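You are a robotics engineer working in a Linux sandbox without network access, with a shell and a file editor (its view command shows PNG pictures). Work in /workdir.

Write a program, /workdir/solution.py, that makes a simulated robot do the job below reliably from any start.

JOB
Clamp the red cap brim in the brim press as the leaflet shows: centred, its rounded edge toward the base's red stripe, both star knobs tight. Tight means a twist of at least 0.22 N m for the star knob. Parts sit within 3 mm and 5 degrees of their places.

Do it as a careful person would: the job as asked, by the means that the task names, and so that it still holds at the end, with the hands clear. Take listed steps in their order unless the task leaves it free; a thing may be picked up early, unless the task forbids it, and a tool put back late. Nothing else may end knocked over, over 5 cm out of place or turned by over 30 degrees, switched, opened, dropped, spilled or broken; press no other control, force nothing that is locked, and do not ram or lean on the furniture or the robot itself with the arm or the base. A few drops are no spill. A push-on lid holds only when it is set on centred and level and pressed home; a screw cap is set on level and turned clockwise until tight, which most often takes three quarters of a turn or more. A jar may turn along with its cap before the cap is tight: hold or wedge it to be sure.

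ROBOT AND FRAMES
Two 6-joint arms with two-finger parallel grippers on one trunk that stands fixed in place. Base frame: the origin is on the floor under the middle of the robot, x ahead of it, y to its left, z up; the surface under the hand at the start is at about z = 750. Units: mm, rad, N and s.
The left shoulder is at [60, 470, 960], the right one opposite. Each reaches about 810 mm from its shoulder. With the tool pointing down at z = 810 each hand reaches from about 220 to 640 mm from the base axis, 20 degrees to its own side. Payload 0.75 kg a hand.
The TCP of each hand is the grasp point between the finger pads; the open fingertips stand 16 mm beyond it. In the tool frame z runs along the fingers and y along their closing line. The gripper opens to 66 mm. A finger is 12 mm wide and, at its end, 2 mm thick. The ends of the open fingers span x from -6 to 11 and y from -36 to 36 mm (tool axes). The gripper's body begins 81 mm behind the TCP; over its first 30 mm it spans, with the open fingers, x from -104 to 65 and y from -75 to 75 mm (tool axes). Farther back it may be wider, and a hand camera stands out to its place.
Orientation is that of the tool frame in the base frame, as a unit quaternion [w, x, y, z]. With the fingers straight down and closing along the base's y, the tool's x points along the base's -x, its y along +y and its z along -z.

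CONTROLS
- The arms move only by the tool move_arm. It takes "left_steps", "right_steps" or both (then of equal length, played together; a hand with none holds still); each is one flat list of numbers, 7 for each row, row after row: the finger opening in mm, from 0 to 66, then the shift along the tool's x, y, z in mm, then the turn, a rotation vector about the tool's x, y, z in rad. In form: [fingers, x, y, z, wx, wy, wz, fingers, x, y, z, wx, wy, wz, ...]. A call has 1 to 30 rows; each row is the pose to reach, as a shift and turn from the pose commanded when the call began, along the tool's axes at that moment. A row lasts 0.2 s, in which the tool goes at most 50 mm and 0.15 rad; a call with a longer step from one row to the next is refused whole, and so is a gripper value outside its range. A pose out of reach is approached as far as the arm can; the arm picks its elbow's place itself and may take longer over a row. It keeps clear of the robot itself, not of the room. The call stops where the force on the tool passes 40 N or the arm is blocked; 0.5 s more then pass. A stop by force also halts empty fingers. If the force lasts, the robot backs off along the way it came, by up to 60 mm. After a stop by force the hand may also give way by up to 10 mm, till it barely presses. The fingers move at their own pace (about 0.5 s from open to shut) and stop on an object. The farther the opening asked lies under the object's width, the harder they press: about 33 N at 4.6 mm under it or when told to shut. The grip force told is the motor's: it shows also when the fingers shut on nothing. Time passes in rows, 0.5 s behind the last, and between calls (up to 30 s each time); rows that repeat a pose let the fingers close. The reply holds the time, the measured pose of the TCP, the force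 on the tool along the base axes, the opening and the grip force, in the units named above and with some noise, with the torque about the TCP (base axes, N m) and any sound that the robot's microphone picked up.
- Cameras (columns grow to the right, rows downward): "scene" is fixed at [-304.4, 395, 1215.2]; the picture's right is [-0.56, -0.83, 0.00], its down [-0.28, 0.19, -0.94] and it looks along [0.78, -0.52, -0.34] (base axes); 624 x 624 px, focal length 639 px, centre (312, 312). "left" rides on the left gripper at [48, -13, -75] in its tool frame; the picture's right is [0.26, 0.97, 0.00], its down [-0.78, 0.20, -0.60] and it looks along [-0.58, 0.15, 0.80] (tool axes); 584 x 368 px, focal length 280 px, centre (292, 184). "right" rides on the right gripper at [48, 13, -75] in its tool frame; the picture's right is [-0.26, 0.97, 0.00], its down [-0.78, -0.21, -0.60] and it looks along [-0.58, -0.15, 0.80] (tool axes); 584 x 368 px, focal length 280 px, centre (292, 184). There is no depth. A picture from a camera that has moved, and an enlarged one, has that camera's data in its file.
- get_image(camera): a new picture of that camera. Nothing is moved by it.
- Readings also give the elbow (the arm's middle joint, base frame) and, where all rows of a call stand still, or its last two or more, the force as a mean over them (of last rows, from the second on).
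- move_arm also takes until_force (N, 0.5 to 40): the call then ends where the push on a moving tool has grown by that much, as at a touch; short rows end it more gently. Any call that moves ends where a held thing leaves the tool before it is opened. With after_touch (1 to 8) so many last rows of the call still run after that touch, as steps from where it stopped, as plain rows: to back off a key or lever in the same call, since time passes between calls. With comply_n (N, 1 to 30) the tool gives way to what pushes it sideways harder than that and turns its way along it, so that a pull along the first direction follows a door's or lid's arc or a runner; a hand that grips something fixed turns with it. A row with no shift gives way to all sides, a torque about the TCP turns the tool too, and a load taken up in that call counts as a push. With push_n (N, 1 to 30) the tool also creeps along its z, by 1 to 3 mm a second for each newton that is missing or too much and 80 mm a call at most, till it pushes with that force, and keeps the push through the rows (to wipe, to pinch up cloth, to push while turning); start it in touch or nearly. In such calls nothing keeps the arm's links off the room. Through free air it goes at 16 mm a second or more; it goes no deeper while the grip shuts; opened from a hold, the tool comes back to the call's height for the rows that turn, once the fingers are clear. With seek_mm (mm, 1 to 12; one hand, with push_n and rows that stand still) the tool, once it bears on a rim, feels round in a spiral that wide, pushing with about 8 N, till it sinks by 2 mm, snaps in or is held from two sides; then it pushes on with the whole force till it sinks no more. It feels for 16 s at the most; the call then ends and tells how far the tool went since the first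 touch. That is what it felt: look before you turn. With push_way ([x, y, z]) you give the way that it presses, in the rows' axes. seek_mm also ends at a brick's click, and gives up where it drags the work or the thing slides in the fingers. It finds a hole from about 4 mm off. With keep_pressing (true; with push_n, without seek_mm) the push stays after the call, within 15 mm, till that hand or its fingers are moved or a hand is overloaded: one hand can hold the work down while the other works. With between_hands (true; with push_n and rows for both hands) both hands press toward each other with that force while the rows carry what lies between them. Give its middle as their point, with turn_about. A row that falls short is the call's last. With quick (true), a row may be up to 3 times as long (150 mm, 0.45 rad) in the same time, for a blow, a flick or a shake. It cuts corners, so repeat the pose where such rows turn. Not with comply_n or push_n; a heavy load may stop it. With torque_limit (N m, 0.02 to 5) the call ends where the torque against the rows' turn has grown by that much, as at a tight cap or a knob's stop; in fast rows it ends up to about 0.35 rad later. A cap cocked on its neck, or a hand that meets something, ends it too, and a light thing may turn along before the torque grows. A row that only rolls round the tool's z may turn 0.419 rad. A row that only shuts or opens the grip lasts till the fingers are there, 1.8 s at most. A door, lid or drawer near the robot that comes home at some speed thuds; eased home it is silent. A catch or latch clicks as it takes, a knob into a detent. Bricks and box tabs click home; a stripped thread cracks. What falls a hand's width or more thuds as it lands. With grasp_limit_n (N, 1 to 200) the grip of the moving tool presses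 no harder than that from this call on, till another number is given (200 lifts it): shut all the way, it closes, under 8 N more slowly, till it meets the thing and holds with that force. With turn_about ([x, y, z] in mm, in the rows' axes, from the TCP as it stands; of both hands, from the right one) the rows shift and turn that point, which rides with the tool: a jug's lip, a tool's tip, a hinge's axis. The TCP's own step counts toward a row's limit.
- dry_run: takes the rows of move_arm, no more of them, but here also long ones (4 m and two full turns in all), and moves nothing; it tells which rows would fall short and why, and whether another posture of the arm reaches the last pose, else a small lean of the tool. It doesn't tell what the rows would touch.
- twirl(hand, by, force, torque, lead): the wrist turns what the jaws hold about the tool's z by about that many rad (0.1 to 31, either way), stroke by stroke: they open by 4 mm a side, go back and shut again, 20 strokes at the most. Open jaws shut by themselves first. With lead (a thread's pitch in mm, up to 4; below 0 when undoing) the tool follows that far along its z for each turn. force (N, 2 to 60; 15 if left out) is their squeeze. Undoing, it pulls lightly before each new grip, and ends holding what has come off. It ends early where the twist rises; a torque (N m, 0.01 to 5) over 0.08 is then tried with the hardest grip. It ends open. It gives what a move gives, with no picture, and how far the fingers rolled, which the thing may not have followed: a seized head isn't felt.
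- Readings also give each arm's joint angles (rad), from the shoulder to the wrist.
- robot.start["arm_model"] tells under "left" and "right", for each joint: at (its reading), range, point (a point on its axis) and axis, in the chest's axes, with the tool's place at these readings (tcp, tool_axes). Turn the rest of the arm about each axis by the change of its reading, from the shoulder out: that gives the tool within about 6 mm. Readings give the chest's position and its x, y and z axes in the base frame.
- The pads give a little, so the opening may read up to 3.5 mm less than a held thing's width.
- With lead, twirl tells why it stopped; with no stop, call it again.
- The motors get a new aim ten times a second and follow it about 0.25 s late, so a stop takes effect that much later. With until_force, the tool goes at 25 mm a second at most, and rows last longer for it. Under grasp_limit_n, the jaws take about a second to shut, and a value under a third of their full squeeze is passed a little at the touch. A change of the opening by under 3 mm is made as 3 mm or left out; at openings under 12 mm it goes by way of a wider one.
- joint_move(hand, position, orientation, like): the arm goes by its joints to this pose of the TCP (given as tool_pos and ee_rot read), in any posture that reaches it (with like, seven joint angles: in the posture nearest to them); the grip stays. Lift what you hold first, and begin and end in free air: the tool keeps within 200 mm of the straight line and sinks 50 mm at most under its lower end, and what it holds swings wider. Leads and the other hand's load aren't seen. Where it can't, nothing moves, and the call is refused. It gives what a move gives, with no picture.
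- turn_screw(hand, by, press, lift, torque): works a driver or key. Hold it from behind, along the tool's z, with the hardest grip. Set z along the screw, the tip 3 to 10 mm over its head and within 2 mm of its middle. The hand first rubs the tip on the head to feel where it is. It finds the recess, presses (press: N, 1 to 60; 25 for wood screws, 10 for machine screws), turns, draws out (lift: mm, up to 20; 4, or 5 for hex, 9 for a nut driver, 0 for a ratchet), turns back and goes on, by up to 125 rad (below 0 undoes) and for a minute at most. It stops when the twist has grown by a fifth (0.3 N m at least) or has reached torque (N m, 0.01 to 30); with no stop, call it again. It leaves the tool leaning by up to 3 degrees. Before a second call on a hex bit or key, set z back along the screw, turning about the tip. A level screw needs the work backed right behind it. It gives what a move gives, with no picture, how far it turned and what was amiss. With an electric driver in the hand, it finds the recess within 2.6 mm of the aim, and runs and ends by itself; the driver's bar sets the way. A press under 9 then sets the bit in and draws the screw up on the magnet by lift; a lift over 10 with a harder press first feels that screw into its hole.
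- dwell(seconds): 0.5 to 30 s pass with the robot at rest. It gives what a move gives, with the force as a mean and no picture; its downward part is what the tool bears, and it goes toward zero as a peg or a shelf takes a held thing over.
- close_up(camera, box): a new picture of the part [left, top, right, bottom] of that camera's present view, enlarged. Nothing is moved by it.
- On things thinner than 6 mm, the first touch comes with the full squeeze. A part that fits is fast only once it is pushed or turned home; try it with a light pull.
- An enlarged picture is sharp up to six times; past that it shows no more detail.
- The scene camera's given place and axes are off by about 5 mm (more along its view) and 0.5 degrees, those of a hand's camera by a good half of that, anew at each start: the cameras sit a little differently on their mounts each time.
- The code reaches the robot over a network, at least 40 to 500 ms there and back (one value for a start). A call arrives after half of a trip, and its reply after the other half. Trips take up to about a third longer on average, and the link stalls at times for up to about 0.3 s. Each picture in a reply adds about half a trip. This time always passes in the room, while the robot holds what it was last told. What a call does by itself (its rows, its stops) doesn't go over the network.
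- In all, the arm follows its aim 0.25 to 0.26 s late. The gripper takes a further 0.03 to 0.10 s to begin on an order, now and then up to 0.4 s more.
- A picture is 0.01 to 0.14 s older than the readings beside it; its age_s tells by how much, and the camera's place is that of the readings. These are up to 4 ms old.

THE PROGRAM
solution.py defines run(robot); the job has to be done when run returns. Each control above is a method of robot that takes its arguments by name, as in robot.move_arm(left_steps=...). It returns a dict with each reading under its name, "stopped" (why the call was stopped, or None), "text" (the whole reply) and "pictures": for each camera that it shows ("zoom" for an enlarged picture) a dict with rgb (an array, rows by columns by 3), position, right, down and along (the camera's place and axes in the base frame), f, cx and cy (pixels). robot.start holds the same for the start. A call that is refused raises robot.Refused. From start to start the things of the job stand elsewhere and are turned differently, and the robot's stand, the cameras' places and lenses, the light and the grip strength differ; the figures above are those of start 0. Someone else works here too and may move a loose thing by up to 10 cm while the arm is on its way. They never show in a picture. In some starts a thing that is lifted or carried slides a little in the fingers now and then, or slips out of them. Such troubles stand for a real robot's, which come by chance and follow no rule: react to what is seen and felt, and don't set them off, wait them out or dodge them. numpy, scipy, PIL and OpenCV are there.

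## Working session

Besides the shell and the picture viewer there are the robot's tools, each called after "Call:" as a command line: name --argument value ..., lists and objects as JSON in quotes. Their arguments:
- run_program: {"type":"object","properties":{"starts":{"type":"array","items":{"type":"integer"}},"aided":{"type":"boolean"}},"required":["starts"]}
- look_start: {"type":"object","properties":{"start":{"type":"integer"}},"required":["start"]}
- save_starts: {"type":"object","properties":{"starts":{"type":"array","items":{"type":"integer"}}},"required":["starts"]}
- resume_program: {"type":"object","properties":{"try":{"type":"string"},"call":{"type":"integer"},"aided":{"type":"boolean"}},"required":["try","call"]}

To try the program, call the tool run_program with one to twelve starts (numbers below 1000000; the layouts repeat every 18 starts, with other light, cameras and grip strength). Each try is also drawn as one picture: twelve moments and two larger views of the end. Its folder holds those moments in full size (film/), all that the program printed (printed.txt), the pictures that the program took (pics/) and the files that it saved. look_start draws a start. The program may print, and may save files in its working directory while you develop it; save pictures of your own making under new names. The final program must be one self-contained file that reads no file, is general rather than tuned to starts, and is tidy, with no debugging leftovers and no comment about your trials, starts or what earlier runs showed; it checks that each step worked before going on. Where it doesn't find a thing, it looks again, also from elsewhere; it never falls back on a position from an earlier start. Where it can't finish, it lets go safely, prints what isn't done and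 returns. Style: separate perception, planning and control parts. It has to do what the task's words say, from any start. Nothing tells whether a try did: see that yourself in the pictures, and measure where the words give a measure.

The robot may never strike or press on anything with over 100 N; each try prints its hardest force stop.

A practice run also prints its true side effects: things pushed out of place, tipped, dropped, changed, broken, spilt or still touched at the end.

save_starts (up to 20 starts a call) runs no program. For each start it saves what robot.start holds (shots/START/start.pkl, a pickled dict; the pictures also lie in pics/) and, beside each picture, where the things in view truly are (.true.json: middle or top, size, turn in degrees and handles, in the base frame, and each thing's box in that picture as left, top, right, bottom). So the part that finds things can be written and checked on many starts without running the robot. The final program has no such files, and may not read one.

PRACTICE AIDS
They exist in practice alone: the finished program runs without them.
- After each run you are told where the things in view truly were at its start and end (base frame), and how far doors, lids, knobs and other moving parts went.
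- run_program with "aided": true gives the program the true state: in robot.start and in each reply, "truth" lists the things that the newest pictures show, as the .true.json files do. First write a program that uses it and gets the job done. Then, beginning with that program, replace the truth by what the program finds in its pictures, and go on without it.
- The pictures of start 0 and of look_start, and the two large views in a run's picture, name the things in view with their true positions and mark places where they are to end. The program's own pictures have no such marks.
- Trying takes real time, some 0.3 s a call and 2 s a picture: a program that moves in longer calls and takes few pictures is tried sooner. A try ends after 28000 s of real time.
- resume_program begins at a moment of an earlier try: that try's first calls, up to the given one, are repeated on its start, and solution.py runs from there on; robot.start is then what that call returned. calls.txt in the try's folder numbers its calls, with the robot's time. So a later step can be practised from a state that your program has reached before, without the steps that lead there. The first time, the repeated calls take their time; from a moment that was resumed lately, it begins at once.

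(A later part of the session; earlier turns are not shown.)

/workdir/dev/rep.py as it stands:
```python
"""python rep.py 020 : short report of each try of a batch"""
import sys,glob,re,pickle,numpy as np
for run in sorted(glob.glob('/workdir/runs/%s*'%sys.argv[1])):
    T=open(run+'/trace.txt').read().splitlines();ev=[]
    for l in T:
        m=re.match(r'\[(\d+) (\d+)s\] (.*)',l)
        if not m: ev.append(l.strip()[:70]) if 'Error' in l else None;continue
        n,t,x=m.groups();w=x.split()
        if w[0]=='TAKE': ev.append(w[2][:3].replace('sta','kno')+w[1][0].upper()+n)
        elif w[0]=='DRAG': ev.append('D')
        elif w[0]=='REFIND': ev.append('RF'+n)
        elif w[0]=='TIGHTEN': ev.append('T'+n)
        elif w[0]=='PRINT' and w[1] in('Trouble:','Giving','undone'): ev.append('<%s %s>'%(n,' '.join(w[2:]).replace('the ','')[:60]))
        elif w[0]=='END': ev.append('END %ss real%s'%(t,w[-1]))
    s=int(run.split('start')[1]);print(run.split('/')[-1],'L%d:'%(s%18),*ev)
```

Call:
run_program --starts '[67,68,69,70,71,72]' --aided true

```text
start 67: the program ran to its end; ended at 1003 s after 407 calls; force stops 0; side effects: none; picture: runs/024_start67/film.png
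truly, at the start (base frame, mm): press base middle [390.0, 2.0, 796.0], turned 164.0 degrees; lower mould middle [308.0, 183.0, 783.0], turned 19.0 degrees; cap brim middle [452.0, 229.0, 788.0], turned -80.0 degrees; upper mould middle [396.0, -280.0, 780.0], turned 4.0 degrees; stop sleeve middle [571.0, -287.0, 777.0], turned 63.0 degrees; washer middle [368.0, -162.0, 769.0], turned -86.0 degrees; stop sleeve middle [257.0, -180.0, 785.0], turned 60.0 degrees; washer middle [372.0, -216.0, 769.0], turned -86.0 degrees; star knob middle [419.0, -148.0, 771.0], turned 82.0 degrees; star knob middle [478.0, -205.0, 772.0], turned 70.0 degrees; brim board middle [393.0, 219.0, 777.0], turned -80.0 degrees; clamp board middle [392.0, -220.0, 761.0], turned -86.0 degrees; cap brush middle [509.0, -428.0, 766.0], turned -62.0 degrees; brim press leaflet middle [733.0, 97.0, 883.0], turned -78.0 degrees
truly, at the end (base frame, mm): press base middle [340.0, -36.0, 796.0], turned 144.0 degrees; lower mould middle [340.0, -36.0, 789.0], turned -36.0 degrees; cap brim middle [336.0, -40.0, 798.0], turned 144.0 degrees; upper mould middle [341.0, -36.0, 810.0], turned 144.0 degrees; stop sleeve middle [431.0, -102.0, 791.0], turned 103.0 degrees; washer middle [431.0, -102.0, 833.0], turned 28.0 degrees; stop sleeve middle [250.0, 30.0, 791.0], turned 85.0 degrees; washer middle [250.0, 30.0, 833.0], turned -63.0 degrees; star knob middle [431.0, -101.0, 847.0], turned 28.0 degrees; star knob middle [250.0, 30.0, 847.0], turned 119.0 degrees; box lid middle [563.0, 508.0, 850.0], turned -88.0 degrees; baseball cap middle [594.0, 504.0, 824.0], its own corners [[465.0, 584.0, 788.0], [465.0, 441.0, 777.0], [673.0, 430.0, 810.0], [670.0, 566.0, 832.0]], 71% lying open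; baseball cap middle [572.0, 514.0, 799.0], its own corners [[423.0, 580.0, 765.0], [433.0, 430.0, 763.0], [643.0, 438.0, 765.0], [700.0, 607.0, 812.0]], 68% lying open; baseball cap middle [569.0, 514.0, 796.0], its own corners [[433.0, 586.0, 756.0], [439.0, 432.0, 756.0], [647.0, 453.0, 764.0], [648.0, 588.0, 766.0]], 70% lying open; cap brush middle [509.0, -428.0, 766.0], turned -62.0 degrees; storage box middle [563.0, 508.0, 800.0], turned -88.0 degrees
truly, parts that move: lint roller roll turns from 0 (shut) to 360 (open) degrees: 0 at the start, 0 to 0 on the way, 0 at the end
181 Trouble: the washer is not where it should be.
407 undone []

start 68: the program ran to its end; ended at 894 s after 446 calls; force stops 0; side effects: none; picture: runs/024_start68/film.png
truly, at the start (base frame, mm): press base middle [432.0, 11.0, 796.0], turned -152.0 degrees; lower mould middle [356.0, 231.0, 783.0], turned -3.0 degrees; cap brim middle [508.0, 221.0, 788.0], turned -95.0 degrees; upper mould middle [465.0, -295.0, 780.0], turned 0.0 degrees; stop sleeve middle [500.0, -231.0, 785.0], turned -72.0 degrees; washer middle [445.0, -175.0, 769.0], turned -90.0 degrees; stop sleeve middle [599.0, -157.0, 785.0], turned -32.0 degrees; washer middle [445.0, -230.0, 769.0], turned -90.0 degrees; star knob middle [334.0, -136.0, 765.0], turned 27.0 degrees; star knob middle [309.0, -226.0, 763.0], turned -160.0 degrees; brim board middle [448.0, 226.0, 777.0], turned -95.0 degrees; clamp board middle [465.0, -235.0, 761.0], turned -90.0 degrees; cap brush middle [559.0, -428.0, 766.0], turned -62.0 degrees
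truly, at the end (base frame, mm): press base middle [350.0, 6.0, 796.0], turned -145.0 degrees; lower mould middle [350.0, 6.0, 789.0], turned -145.0 degrees; cap brim middle [355.0, 1.0, 798.0], turned -145.0 degrees; upper mould middle [350.0, 5.0, 810.0], turned 35.0 degrees; stop sleeve middle [258.0, -58.0, 791.0], turned -22.0 degrees; washer middle [258.0, -58.0, 833.0], turned -8.0 degrees; washer middle [442.0, 70.0, 833.0], turned -26.0 degrees; star knob middle [442.0, 70.0, 847.0], turned -79.0 degrees; star knob middle [258.0, -58.0, 847.0], turned -112.0 degrees; box lid middle [613.0, 508.0, 850.0], turned -88.0 degrees; baseball cap middle [644.0, 504.0, 824.0], its own corners [[515.0, 584.0, 788.0], [515.0, 441.0, 777.0], [723.0, 430.0, 810.0], [720.0, 566.0, 832.0]], 71% lying open; brim board middle [444.0, 238.0, 777.0], turned -94.0 degrees; cap brush middle [559.0, -428.0, 766.0], turned -62.0 degrees; baseball cap middle [622.0, 514.0, 799.0], its own corners [[473.0, 580.0, 765.0], [483.0, 430.0, 763.0], [693.0, 438.0, 765.0], [750.0, 607.0, 812.0]], 68% lying open; baseball cap middle [619.0, 514.0, 796.0], its own corners [[483.0, 586.0, 756.0], [489.0, 432.0, 756.0], [697.0, 453.0, 764.0], [698.0, 588.0, 766.0]], 70% lying open; clamp board middle [465.0, -236.0, 761.0], turned -90.0 degrees
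truly, parts that move: lint roller roll turns from 0 (shut) to 360 (open) degrees: 0 at the start, 0 to 0 on the way, 0 at the end
446 undone []

start 69: the program ran to its end; ended at 298 s after 101 calls; force stops 0; side effects: none; picture: runs/024_start69/film.png
truly, at the start (base frame, mm): press base middle [397.0, 22.0, 796.0], turned -174.0 degrees; lower mould middle [265.0, 253.0, 783.0], turned 61.0 degrees; cap brim middle [413.0, 301.0, 788.0], turned -92.0 degrees; upper mould middle [217.0, -126.0, 776.0], turned 85.0 degrees; stop sleeve middle [513.0, -69.0, 760.0], turned 172.0 degrees; washer middle [345.0, -125.0, 769.0], turned -90.0 degrees; stop sleeve middle [397.0, -141.0, 785.0], turned -134.0 degrees; washer middle [345.0, -180.0, 769.0], turned -90.0 degrees; star knob middle [274.0, -161.0, 771.0], turned -162.0 degrees; star knob middle [353.0, -258.0, 771.0], turned -148.0 degrees; clamp board middle [365.0, -185.0, 761.0], turned -90.0 degrees; brim board middle [353.0, 304.0, 777.0], turned -92.0 degrees; brim press leaflet middle [683.0, 65.0, 883.0], turned -94.0 degrees; cap brush middle [459.0, -378.0, 766.0], turned -62.0 degrees
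truly, at the end (base frame, mm): press base middle [352.0, 31.0, 796.0], turned 133.0 degrees; lower mould middle [265.0, 253.0, 783.0], turned 61.0 degrees; cap brim middle [413.0, 301.0, 788.0], turned -92.0 degrees; upper mould middle [217.0, -126.0, 776.0], turned 85.0 degrees; stop sleeve middle [513.0, -69.0, 760.0], turned 172.0 degrees; washer middle [345.0, -125.0, 769.0], turned -90.0 degrees; stop sleeve middle [397.0, -141.0, 785.0], turned -134.0 degrees; washer middle [345.0, -180.0, 769.0], turned -90.0 degrees; star knob middle [274.0, -161.0, 771.0], turned -162.0 degrees; star knob middle [353.0, -258.0, 771.0], turned -148.0 degrees; box lid middle [513.0, 558.0, 850.0], turned -88.0 degrees; brim board middle [353.0, 304.0, 777.0], turned -92.0 degrees; cap brush middle [459.0, -378.0, 766.0], turned -62.0 degrees; lint roller roll middle [472.0, -557.0, 776.0], turned to 0.0 degrees (shut 0.0, open 360.0); storage box middle [513.0, 558.0, 800.0], turned -88.0 degrees; lint roller middle [465.0, -608.0, 776.0], turned 82.0 degrees
truly, parts that move: lint roller roll turns from 0 (shut) to 360 (open) degrees: 0 at the start, 0 to 0 on the way, 0 at the end
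77 Trouble: the press base is not where it should be.
87 Trouble: the press base is not where it should be.
97 Trouble: the press base is not where it should be.
97 Giving up: the press base would not go to its place
101 undone ['lower mould', 'brim', 'sleeve', 'sleeve', 'upper mould', 'washer', 'washer', 'star knob', 'star knob']

start 70: the program ran to its end; ended at 572 s after 255 calls; force stops 0; side effects: none; picture: runs/024_start70/film.png
truly, at the start (base frame, mm): press base middle [453.0, 47.0, 796.0], turned 19.0 degrees; lower mould middle [327.0, 304.0, 783.0], turned -18.0 degrees; cap brim middle [493.0, 259.0, 788.0], turned -95.0 degrees; upper mould middle [427.0, -268.0, 780.0], turned -6.0 degrees; stop sleeve middle [293.0, -174.0, 785.0], turned -104.0 degrees; washer middle [419.0, -146.0, 769.0], turned -96.0 degrees; stop sleeve middle [527.0, -170.0, 785.0], turned 82.0 degrees; washer middle [414.0, -201.0, 769.0], turned -96.0 degrees; star knob middle [258.0, -165.0, 763.0], turned -43.0 degrees; star knob middle [482.0, -137.0, 771.0], turned -163.0 degrees; clamp board middle [433.0, -208.0, 761.0], turned -96.0 degrees; brim board middle [433.0, 264.0, 777.0], turned -95.0 degrees; cap brush middle [509.0, -428.0, 766.0], turned -62.0 degrees; brim press leaflet middle [730.0, -64.0, 883.0], turned -97.0 degrees
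truly, at the end (base frame, mm): press base middle [354.0, 24.0, 796.0], turned -52.0 degrees; lower mould middle [353.0, 24.0, 789.0], turned -52.0 degrees; cap brim middle [356.0, 27.0, 798.0], turned -52.0 degrees; upper mould middle [354.0, 25.0, 810.0], turned 127.0 degrees; stop sleeve middle [286.0, 114.0, 791.0], turned -54.0 degrees; washer middle [429.0, -136.0, 765.0], turned -92.0 degrees; stop sleeve middle [422.0, -64.0, 791.0], turned 159.0 degrees; washer middle [412.0, -202.0, 769.0], turned -96.0 degrees; star knob middle [258.0, -165.0, 763.0], turned -43.0 degrees; star knob middle [480.0, -138.0, 771.0], turned -163.0 degrees; box lid middle [563.0, 508.0, 850.0], turned -88.0 degrees; baseball cap middle [594.0, 505.0, 824.0], its own corners [[465.0, 584.0, 788.0], [465.0, 441.0, 777.0], [673.0, 430.0, 810.0], [670.0, 566.0, 832.0]], 71% lying open; cap brush middle [509.0, -428.0, 766.0], turned -62.0 degrees; baseball cap middle [572.0, 514.0, 799.0], its own corners [[423.0, 580.0, 765.0], [433.0, 430.0, 763.0], [643.0, 438.0, 765.0], [700.0, 607.0, 812.0]], 68% lying open; brim board middle [433.0, 264.0, 777.0], turned -95.0 degrees; storage box middle [563.0, 508.0, 800.0], turned -88.0 degrees
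truly, parts that move: lint roller roll turns from 0 (shut) to 360 (open) degrees: 0 at the start, 0 to 0 on the way, 0 at the end
63 Trouble: the left arm was stopped: stopped in row 23 (left hand): the held thing left the tool; the commanded pose is now the measured one.
153 Trouble: the fingers came to rest 6 mm from their place at the sleeve.
247 Trouble: the washer cannot be set down as it is held.
248 Trouble: the washer cannot be set down as it is held.
249 Trouble: the washer cannot be set down as it is held.
249 Giving up: the washer would not go to its place
255 undone ['washer', 'washer', 'star knob', 'star knob']

start 71: the program ran to its end; ended at 1031 s after 423 calls; force stops 0; side effects: none; picture: runs/024_start71/film.png
truly, at the start (base frame, mm): press base middle [376.0, 90.0, 796.0], turned 26.0 degrees; lower mould middle [296.0, 289.0, 783.0], turned 113.0 degrees; cap brim middle [450.0, 347.0, 788.0], turned -96.0 degrees; upper mould middle [401.0, -190.0, 780.0], turned -3.0 degrees; stop sleeve middle [523.0, -147.0, 785.0], turned -113.0 degrees; washer middle [386.0, -69.0, 769.0], turned -93.0 degrees; stop sleeve middle [497.0, -100.0, 785.0], turned -140.0 degrees; washer middle [384.0, -124.0, 769.0], turned -93.0 degrees; star knob middle [271.0, -55.0, 771.0], turned -119.0 degrees; star knob middle [333.0, -91.0, 771.0], turned 16.0 degrees; brim board middle [390.0, 353.0, 777.0], turned -96.0 degrees; clamp board middle [404.0, -130.0, 761.0], turned -93.0 degrees; brim press leaflet middle [719.0, 30.0, 883.0], turned -75.0 degrees; cap brush middle [509.0, -328.0, 766.0], turned -62.0 degrees
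truly, at the end (base frame, mm): press base middle [342.0, 43.0, 796.0], turned 9.0 degrees; lower mould middle [341.0, 42.0, 789.0], turned -171.0 degrees; cap brim middle [341.0, 46.0, 798.0], turned 9.0 degrees; upper mould middle [341.0, 42.0, 810.0], turned 9.0 degrees; stop sleeve middle [231.0, 25.0, 791.0], turned -106.0 degrees; washer middle [231.0, 25.0, 833.0], turned -12.0 degrees; stop sleeve middle [452.0, 60.0, 791.0], turned -71.0 degrees; washer middle [453.0, 61.0, 833.0], turned -36.0 degrees; star knob middle [452.0, 61.0, 847.0], turned -137.0 degrees; star knob middle [231.0, 25.0, 847.0], turned 28.0 degrees; brim board middle [390.0, 353.0, 777.0], turned -96.0 degrees; lint roller roll middle [522.0, -507.0, 776.0], turned to 0.0 degrees (shut 0.0, open 360.0); box lid middle [563.0, 608.0, 850.0], turned -88.0 degrees; cap brush middle [509.0, -328.0, 766.0], turned -62.0 degrees; lint roller middle [515.0, -558.0, 776.0], turned 82.0 degrees; baseball cap middle [594.0, 605.0, 824.0], its own corners [[465.0, 684.0, 788.0], [465.0, 541.0, 777.0], [673.0, 530.0, 810.0], [670.0, 666.0, 832.0]], 71% lying open
truly, parts that move: lint roller roll turns from 0 (shut) to 360 (open) degrees: 0 at the start, 0 to 0 on the way, 0 at the end
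423 undone []

start 72: the program ran to its end; ended at 876 s after 414 calls; force stops 0; side effects: none; picture: runs/024_start72/film.png
truly, at the start (base frame, mm): press base middle [319.0, 32.0, 796.0], turned 8.0 degrees; lower mould middle [274.0, 193.0, 783.0], turned -143.0 degrees; cap brim middle [418.0, 207.0, 788.0], turned -90.0 degrees; upper mould middle [365.0, -345.0, 780.0], turned 0.0 degrees; stop sleeve middle [449.0, -298.0, 785.0], turned -87.0 degrees; washer middle [345.0, -225.0, 769.0], turned -90.0 degrees; stop sleeve middle [472.0, -241.0, 785.0], turned 0.0 degrees; washer middle [345.0, -280.0, 769.0], turned -90.0 degrees; star knob middle [404.0, -281.0, 771.0], turned -76.0 degrees; star knob middle [252.0, -187.0, 763.0], turned 0.0 degrees; clamp board middle [365.0, -285.0, 761.0], turned -90.0 degrees; cap brush middle [459.0, -478.0, 766.0], turned -62.0 degrees; brim board middle [358.0, 207.0, 777.0], turned -90.0 degrees; sponge middle [640.0, -535.0, 766.0]; brim press leaflet middle [694.0, -10.0, 883.0], turned -78.0 degrees; lint roller roll middle [472.0, -657.0, 776.0], turned to 0.0 degrees (shut 0.0, open 360.0)
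truly, at the end (base frame, mm): press base middle [340.0, -45.0, 796.0], turned -28.0 degrees; lower mould middle [340.0, -45.0, 789.0], turned 152.0 degrees; cap brim middle [341.0, -43.0, 798.0], turned -28.0 degrees; upper mould middle [341.0, -45.0, 810.0], turned -28.0 degrees; stop sleeve middle [438.0, -98.0, 791.0], turned -131.0 degrees; washer middle [439.0, -98.0, 833.0], turned -162.0 degrees; stop sleeve middle [240.0, 7.0, 791.0], turned 62.0 degrees; washer middle [240.0, 7.0, 833.0], turned -73.0 degrees; star knob middle [439.0, -98.0, 847.0], turned -87.0 degrees; star knob middle [241.0, 8.0, 847.0], turned 160.0 degrees; box lid middle [513.0, 458.0, 850.0], turned -88.0 degrees; baseball cap middle [544.0, 455.0, 824.0], its own corners [[415.0, 534.0, 788.0], [415.0, 391.0, 777.0], [623.0, 380.0, 810.0], [620.0, 516.0, 832.0]], 71% lying open; baseball cap middle [522.0, 464.0, 799.0], its own corners [[373.0, 530.0, 765.0], [383.0, 380.0, 763.0], [593.0, 388.0, 765.0], [650.0, 557.0, 812.0]], 68% lying open; baseball cap middle [519.0, 464.0, 796.0], its own corners [[383.0, 536.0, 756.0], [389.0, 382.0, 756.0], [597.0, 403.0, 764.0], [598.0, 539.0, 766.0]], 70% lying open; cap brush middle [459.0, -478.0, 766.0], turned -62.0 degrees; storage box middle [513.0, 458.0, 800.0], turned -88.0 degrees
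truly, parts that move: lint roller roll turns from 0 (shut) to 360 (open) degrees: 0 at the start, 0 to 0 on the way, 0 at the end
414 undone []
```

```bash
cd /workdir; python dev/rep.py 024; ls runs/024_start69 | grep -v "obs_\|ck_"; grep -v "  at \|   stroke\|   twist" runs/024_start69/trace.txt | awk -F'[][ ]' '$2>=50' | cut -c1-170 | head -50
```

```text
024_start67 L13: D RF52 lowL59 briL74 sleR93 sleR110 uppR130 wasR150 wasR165 <181 washer is not where it should be.> RF184 wasR191 knoR206 T224 knoR302 T321 <407 []> END 1003s real2609
024_start68 L14: D RF49 D RF68 lowL74 briL101 sleR120 sleR137 uppR157 wasR177 wasR192 knoR207 T225 knoR306 knoR321 knoL335 T354 <446 []> END 894s real2306
024_start69 L15: D RF50 D RF67 D <77 press base is not where it should be.> RF78 D <87 press base is not where it should be.> RF88 D <97 press base is not where it should be.> <97 up: press base would not go to its place> <101 ['lower mould', 'brim', 'sleeve', 'sleeve', 'upper mould', '> END 298s real585
024_start70 L16: D RF50 D <63 left arm was stopped: stopped in row 23 (left hand): held th> D RF82 lowL89 briL105 briL128 sleR147 <153 fingers came to rest 6 mm from their place at sleeve.> sleR158 sleR174 uppR197 wasR239 <247 washer cannot be set down as it is held.> <248 washer cannot be set down as it is held.> <249 washer cannot be set down as it is held.> <249 up: washer would not go to its place> <255 ['washer', 'washer', 'star knob', 'star knob']> END 572s real1196
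024_start71 L17: D RF51 D RF69 D RF87 lowL94 briL109 sleR128 sleR145 uppR166 wasR188 wasR204 knoL219 T238 knoR314 T334 <423 []> END 1030s real2537
024_start72 L0: D RF53 D RF70 lowL76 briL92 sleR112 sleR128 uppR148 wasR184 wasR199 knoR214 T232 knoR310 T329 <414 []> END 876s real2302
calls.txt
film
film.png
log.pkl
pics
printed.txt
solution.py
trace.txt
[50 152s] REFIND press base 
[56 165s] see left 52 leaf98 B97 B82 uppe97 lowe96 brim92 slee63
[56 165s] see left 54 leaf97 B0 B88 uppe98 lowe100
[56 165s] see left 56 leaf100 B76 B81 uppe86 brim95 slee79
[56 165s] cand press base 69@[407, 77, 797] 17@[353, 168, 800]
[56 165s] see left 52 pres30 pres30 leaf100 B97 B86 uppe96 lowe100 brim92 slee64
[56 165s] see left 54 pres38 pres67 leaf100 B86 B86 uppe98 lowe100
[56 165s] see left 56 pres72 leaf100 B72 B83 uppe90 slee76
[56 165s] DRAG press base left  -112.0 [-68.0, -68.0]
[58 176s] see left 58 pres72 pres78 leaf71 B100 slee100 slee72
[60 179s] see left 60 pres74 pres73 leaf77 B100
[67 196s] REFIND press base 
[74 215s] see left 69 B91 uppe98 slee78 wash82
[74 215s] see left 71 leaf100 B16 B57 uppe90 lowe100 brim90 wash79
[74 215s] see left 74 B73 uppe96 lowe95 slee100 star100 star100 wash89 wash86
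[74 215s] cand press base 81@[354, 34, 797] 39@[306, 84, 798]
[74 215s] see left 69 pres75 B63 uppe99 slee82 wash82
[74 215s] see left 71 pres88 leaf100 B92 B59 uppe96 lowe100 brim97 wash80
[74 215s] see left 74 pres85 B78 uppe94 lowe95 slee100 star100 star100 wash90 wash85
[74 215s] DRAG press base right  -112.0 [-35.0, 9.0]
[77 230s] see right 77 pres49 pres42 pres42 leaf94 B93 B98 slee94
[77 230s] PRINT Trouble: the press base is not where it should be.
[78 233s] REFIND press base 
[85 249s] see right 80 leaf100 B57 B46 uppe94 lowe79 slee93 slee84 wash89
[85 249s] see right 82 B9 B100 uppe85 brim96 slee100
[85 249s] see right 85 B2 uppe93 lowe100 slee100 wash84
[85 249s] cand press base 72@[354, 34, 797] 18@[413, 74, 800]
[85 249s] see right 80 pres78 leaf100 B83 B45 uppe93 lowe81 slee97 slee83 wash89
[85 249s] see right 82 pres71 B12 B87 uppe88 brim91 slee100
[85 249s] see right 85 pres82 B30 uppe94 lowe100 slee100 wash84
[85 249s] DRAG press base right  -112.0 [-35.0, 9.0]
[87 260s] see right 87 pres49 pres52 pres52 leaf93 B98 B88 slee98
[87 260s] PRINT Trouble: the press base is not where it should be.
[88 263s] REFIND press base 
[95 279s] see right 90 leaf100 B55 B48 uppe97 lowe88 slee90 slee80 wash86
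[95 279s] see right 92 B3 B90 uppe89 brim83 slee100
[95 279s] see right 95 B25 uppe91 lowe100 slee100 wash89
[95 279s] cand press base 73@[354, 34, 797] 20@[409, 79, 799]
[95 279s] see right 90 pres83 leaf100 B69 B54 uppe97 lowe89 slee90 slee80 wash86
[95 279s] see right 92 pres69 B3 B85 uppe89 brim81 slee100
[95 279s] see right 95 pres86 B36 uppe91 lowe100 slee100 wash89
[95 279s] DRAG press base right  -112.0 [-35.0, 9.0]
[97 289s] see right 97 pres51 pres42 pres42 leaf94 B93 B87 slee96
[97 289s] PRINT Trouble: the press base is not where it should be.
[97 289s] PRINT Giving up: the press base would not go to its place
[101 298s] PRINT undone ['lower mould', 'brim', 'sleeve', 'sleeve', 'upper mould', 'washer', 'washer', 'star knob', 'star knob']
[101 298s] END real 585
```

```bash
cd /workdir; awk -F'[][ ]' '$2>=236 && $2<=255' runs/024_start70/trace.txt | cut -c1-190; cat dev/tru.py | head -20; cat dev/ob.py | head -20
```

```text
[236 519s]   at right [312.4  16.6 917.2] miss [ 2.8  1.9 -3. ] tilt 17 F [5.8, 9.6, 0.3] op 66.0
[238 524s]   at right [383.7  75.1 915.8] miss [ 3.7  0.8 -4.1] tilt 29 F [-8.6, -10.2, -1.0] op 66.0
[239 524s] see right 237 pres83 leaf77 B68 B19 uppe81 lowe46 lowe100 brim63 brim53 slee52 star95 wash92
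[239 524s] see right 239 pres44 pres56 B29 B31 uppe74 lowe89 brim79 brim82
[239 524s] PRINT    miss brim [ 0.4 -0.1  0.3] [ 0.6 -0.3 -0. ]
[239 524s] FILL washer
[239 524s] PRINT    miss washer [ 65.  -45.5 -64. ] [-0.6  0.7 -6.7]
[239 524s] TAKE right washer 
[240 530s]   at right [ 427.2 -148.9  868.6] miss [ 1.4  0.9 -3.3] tilt 1 F [1.0, 1.1, 2.3] op 42.0
[241 530s] see right 241 pres60 leaf100 B98 uppe82 slee100 star84 wash75 wash80 wash87
[242 533s]   at right [ 424.2 -148.8  818.5] miss [ 0.6  1.1 -3.3] tilt 2 F [0.3, -1.0, 2.1] op 42.0
[243 533s] see right 243 pres50 pres62 leaf100 B96 slee84 star82 wash70 wash73 wash90
[244 536s]   at right [ 424.7 -149.2  778. ] miss [ 1.9  0.3 -3.5] tilt 1 F [-0.6, -0.9, 2.2] op 42.0
[246 539s]   at right [ 425.8 -148.6  823.3] miss [ 0.8  0.8 -3.9] tilt 2 F [1.2, -1.0, -4.4] op 22.7
[247 539s] see right 247 pres73 leaf100 B54 uppe77 slee100 star72 wash72 wash39
[247 539s] PRINT Trouble: the washer cannot be set down as it is held.
[248 545s]   at right [ 426.4 -146.1  910.2] miss [ 0.5  2.2 -3.3] tilt 2 F [-0.7, -0.9, -5.0] op 22.7
[248 545s] PRINT Trouble: the washer cannot be set down as it is held.
[249 548s]   at right [ 427.3 -144.9  936.2] miss [ 0.9  1.3 -3.7] tilt 3 F [0.7, 0.2, -4.5] op 22.7
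[249 548s] PRINT Trouble: the washer cannot be set down as it is held.
[249 548s] PRINT Giving up: the washer would not go to its place
[252 565s]   at right [ 433.8 -142.1  883.4] miss [-5.3 10.3  9.7] tilt 1 F [0.7, -1.8, -3.6] op 65.8
[253 567s]   at right [ 434.3 -141.1  949.5] miss [0.5 1.1 9.5] tilt 1 F [-0.3, -0.4, -3.5] op 65.8
[255 572s]   at right [ 299.4 -439.7 1112.7] miss [-0.6  0.3  2.8] tilt 0 F [5.3, 1.7, 2.1] op 65.8
[255 572s] PRINT undone ['washer', 'washer', 'star knob', 'star knob']
[255 572s] END real 1196
"""python tru.py RUN name from to : truth over time"""
import sys,glob,pickle
log=pickle.load(open(glob.glob('/workdir/runs/'+sys.argv[1])[0]+'/log.pkl','rb'));a,b=int(sys.argv[3]),int(sys.argv[4]);last=None
for i,e in enumerate(log[a:b+1],a):
    x=[(t['name'][:5],t['centre'],t.get('yaw'),t.get('tilt')) for t in e[2].get('truth',[]) if any(n in t['name'] for n in sys.argv[2].split(',')) and 'leaflet' not in t['name']]
    x=' '.join('%s%s y%s t%s'%(n,[round(v) for v in c],y if y is None else round(y),t if t is None else round(t)) for n,c,y,t in x)
    if x and x!=last: print(i,x);last=x
import sys,glob,cv2,numpy as np
run=glob.glob('/workdir/runs/'+sys.argv[1])[0];ims=[]
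for n in sys.argv[2:]:
    im=cv2.imread(f'{run}/obs_{n.split(":")[0]}.jpg')
    if ':' in n:
        x,y,s=map(int,n.split(':')[1].split(','));w,h=584//s,368//s;x=min(max(x-w//2,0),584-w);y=min(max(y-h//2,0),368-h);im=cv2.resize(im[y:y+h,x:x+w],(584,368),interpolation=cv2.INTER_CUBIC)
    ims.append(cv2.resize(im,(584,368)))
c=2 if len(ims)<5 else 3
while len(ims)%c: ims.append(0*ims[0])
cv2.imwrite('/workdir/v/a.png',np.vstack([np.hstack(ims[i:i+c]) for i in range(0,len(ims),c)]))
```

```bash
cd /workdir; python dev/ob.py 024_start69 77 85 && cp v/a.png v/b.png; python dev/ob.py 024_start70 243 247 243:292,200,3 247:292,220,3; python dev/tru.py 024_start70 washer 238 250
```

```text
238 washe[419, -146, 769] y-96 t0 washe[414, -201, 769] y-96 t0
245 washe[420, -146, 770] y-96 t0 washe[414, -201, 769] y-96 t0
246 washe[420, -145, 815] y-96 t1 washe[412, -202, 769] y-96 t0
248 washe[420, -143, 902] y-96 t1 washe[412, -202, 769] y-96 t0
249 washe[421, -142, 928] y-96 t2 washe[412, -202, 769] y-96 t0
250 washe[427, -138, 776] y-96 t1 washe[412, -202, 769] y-96 t0
```

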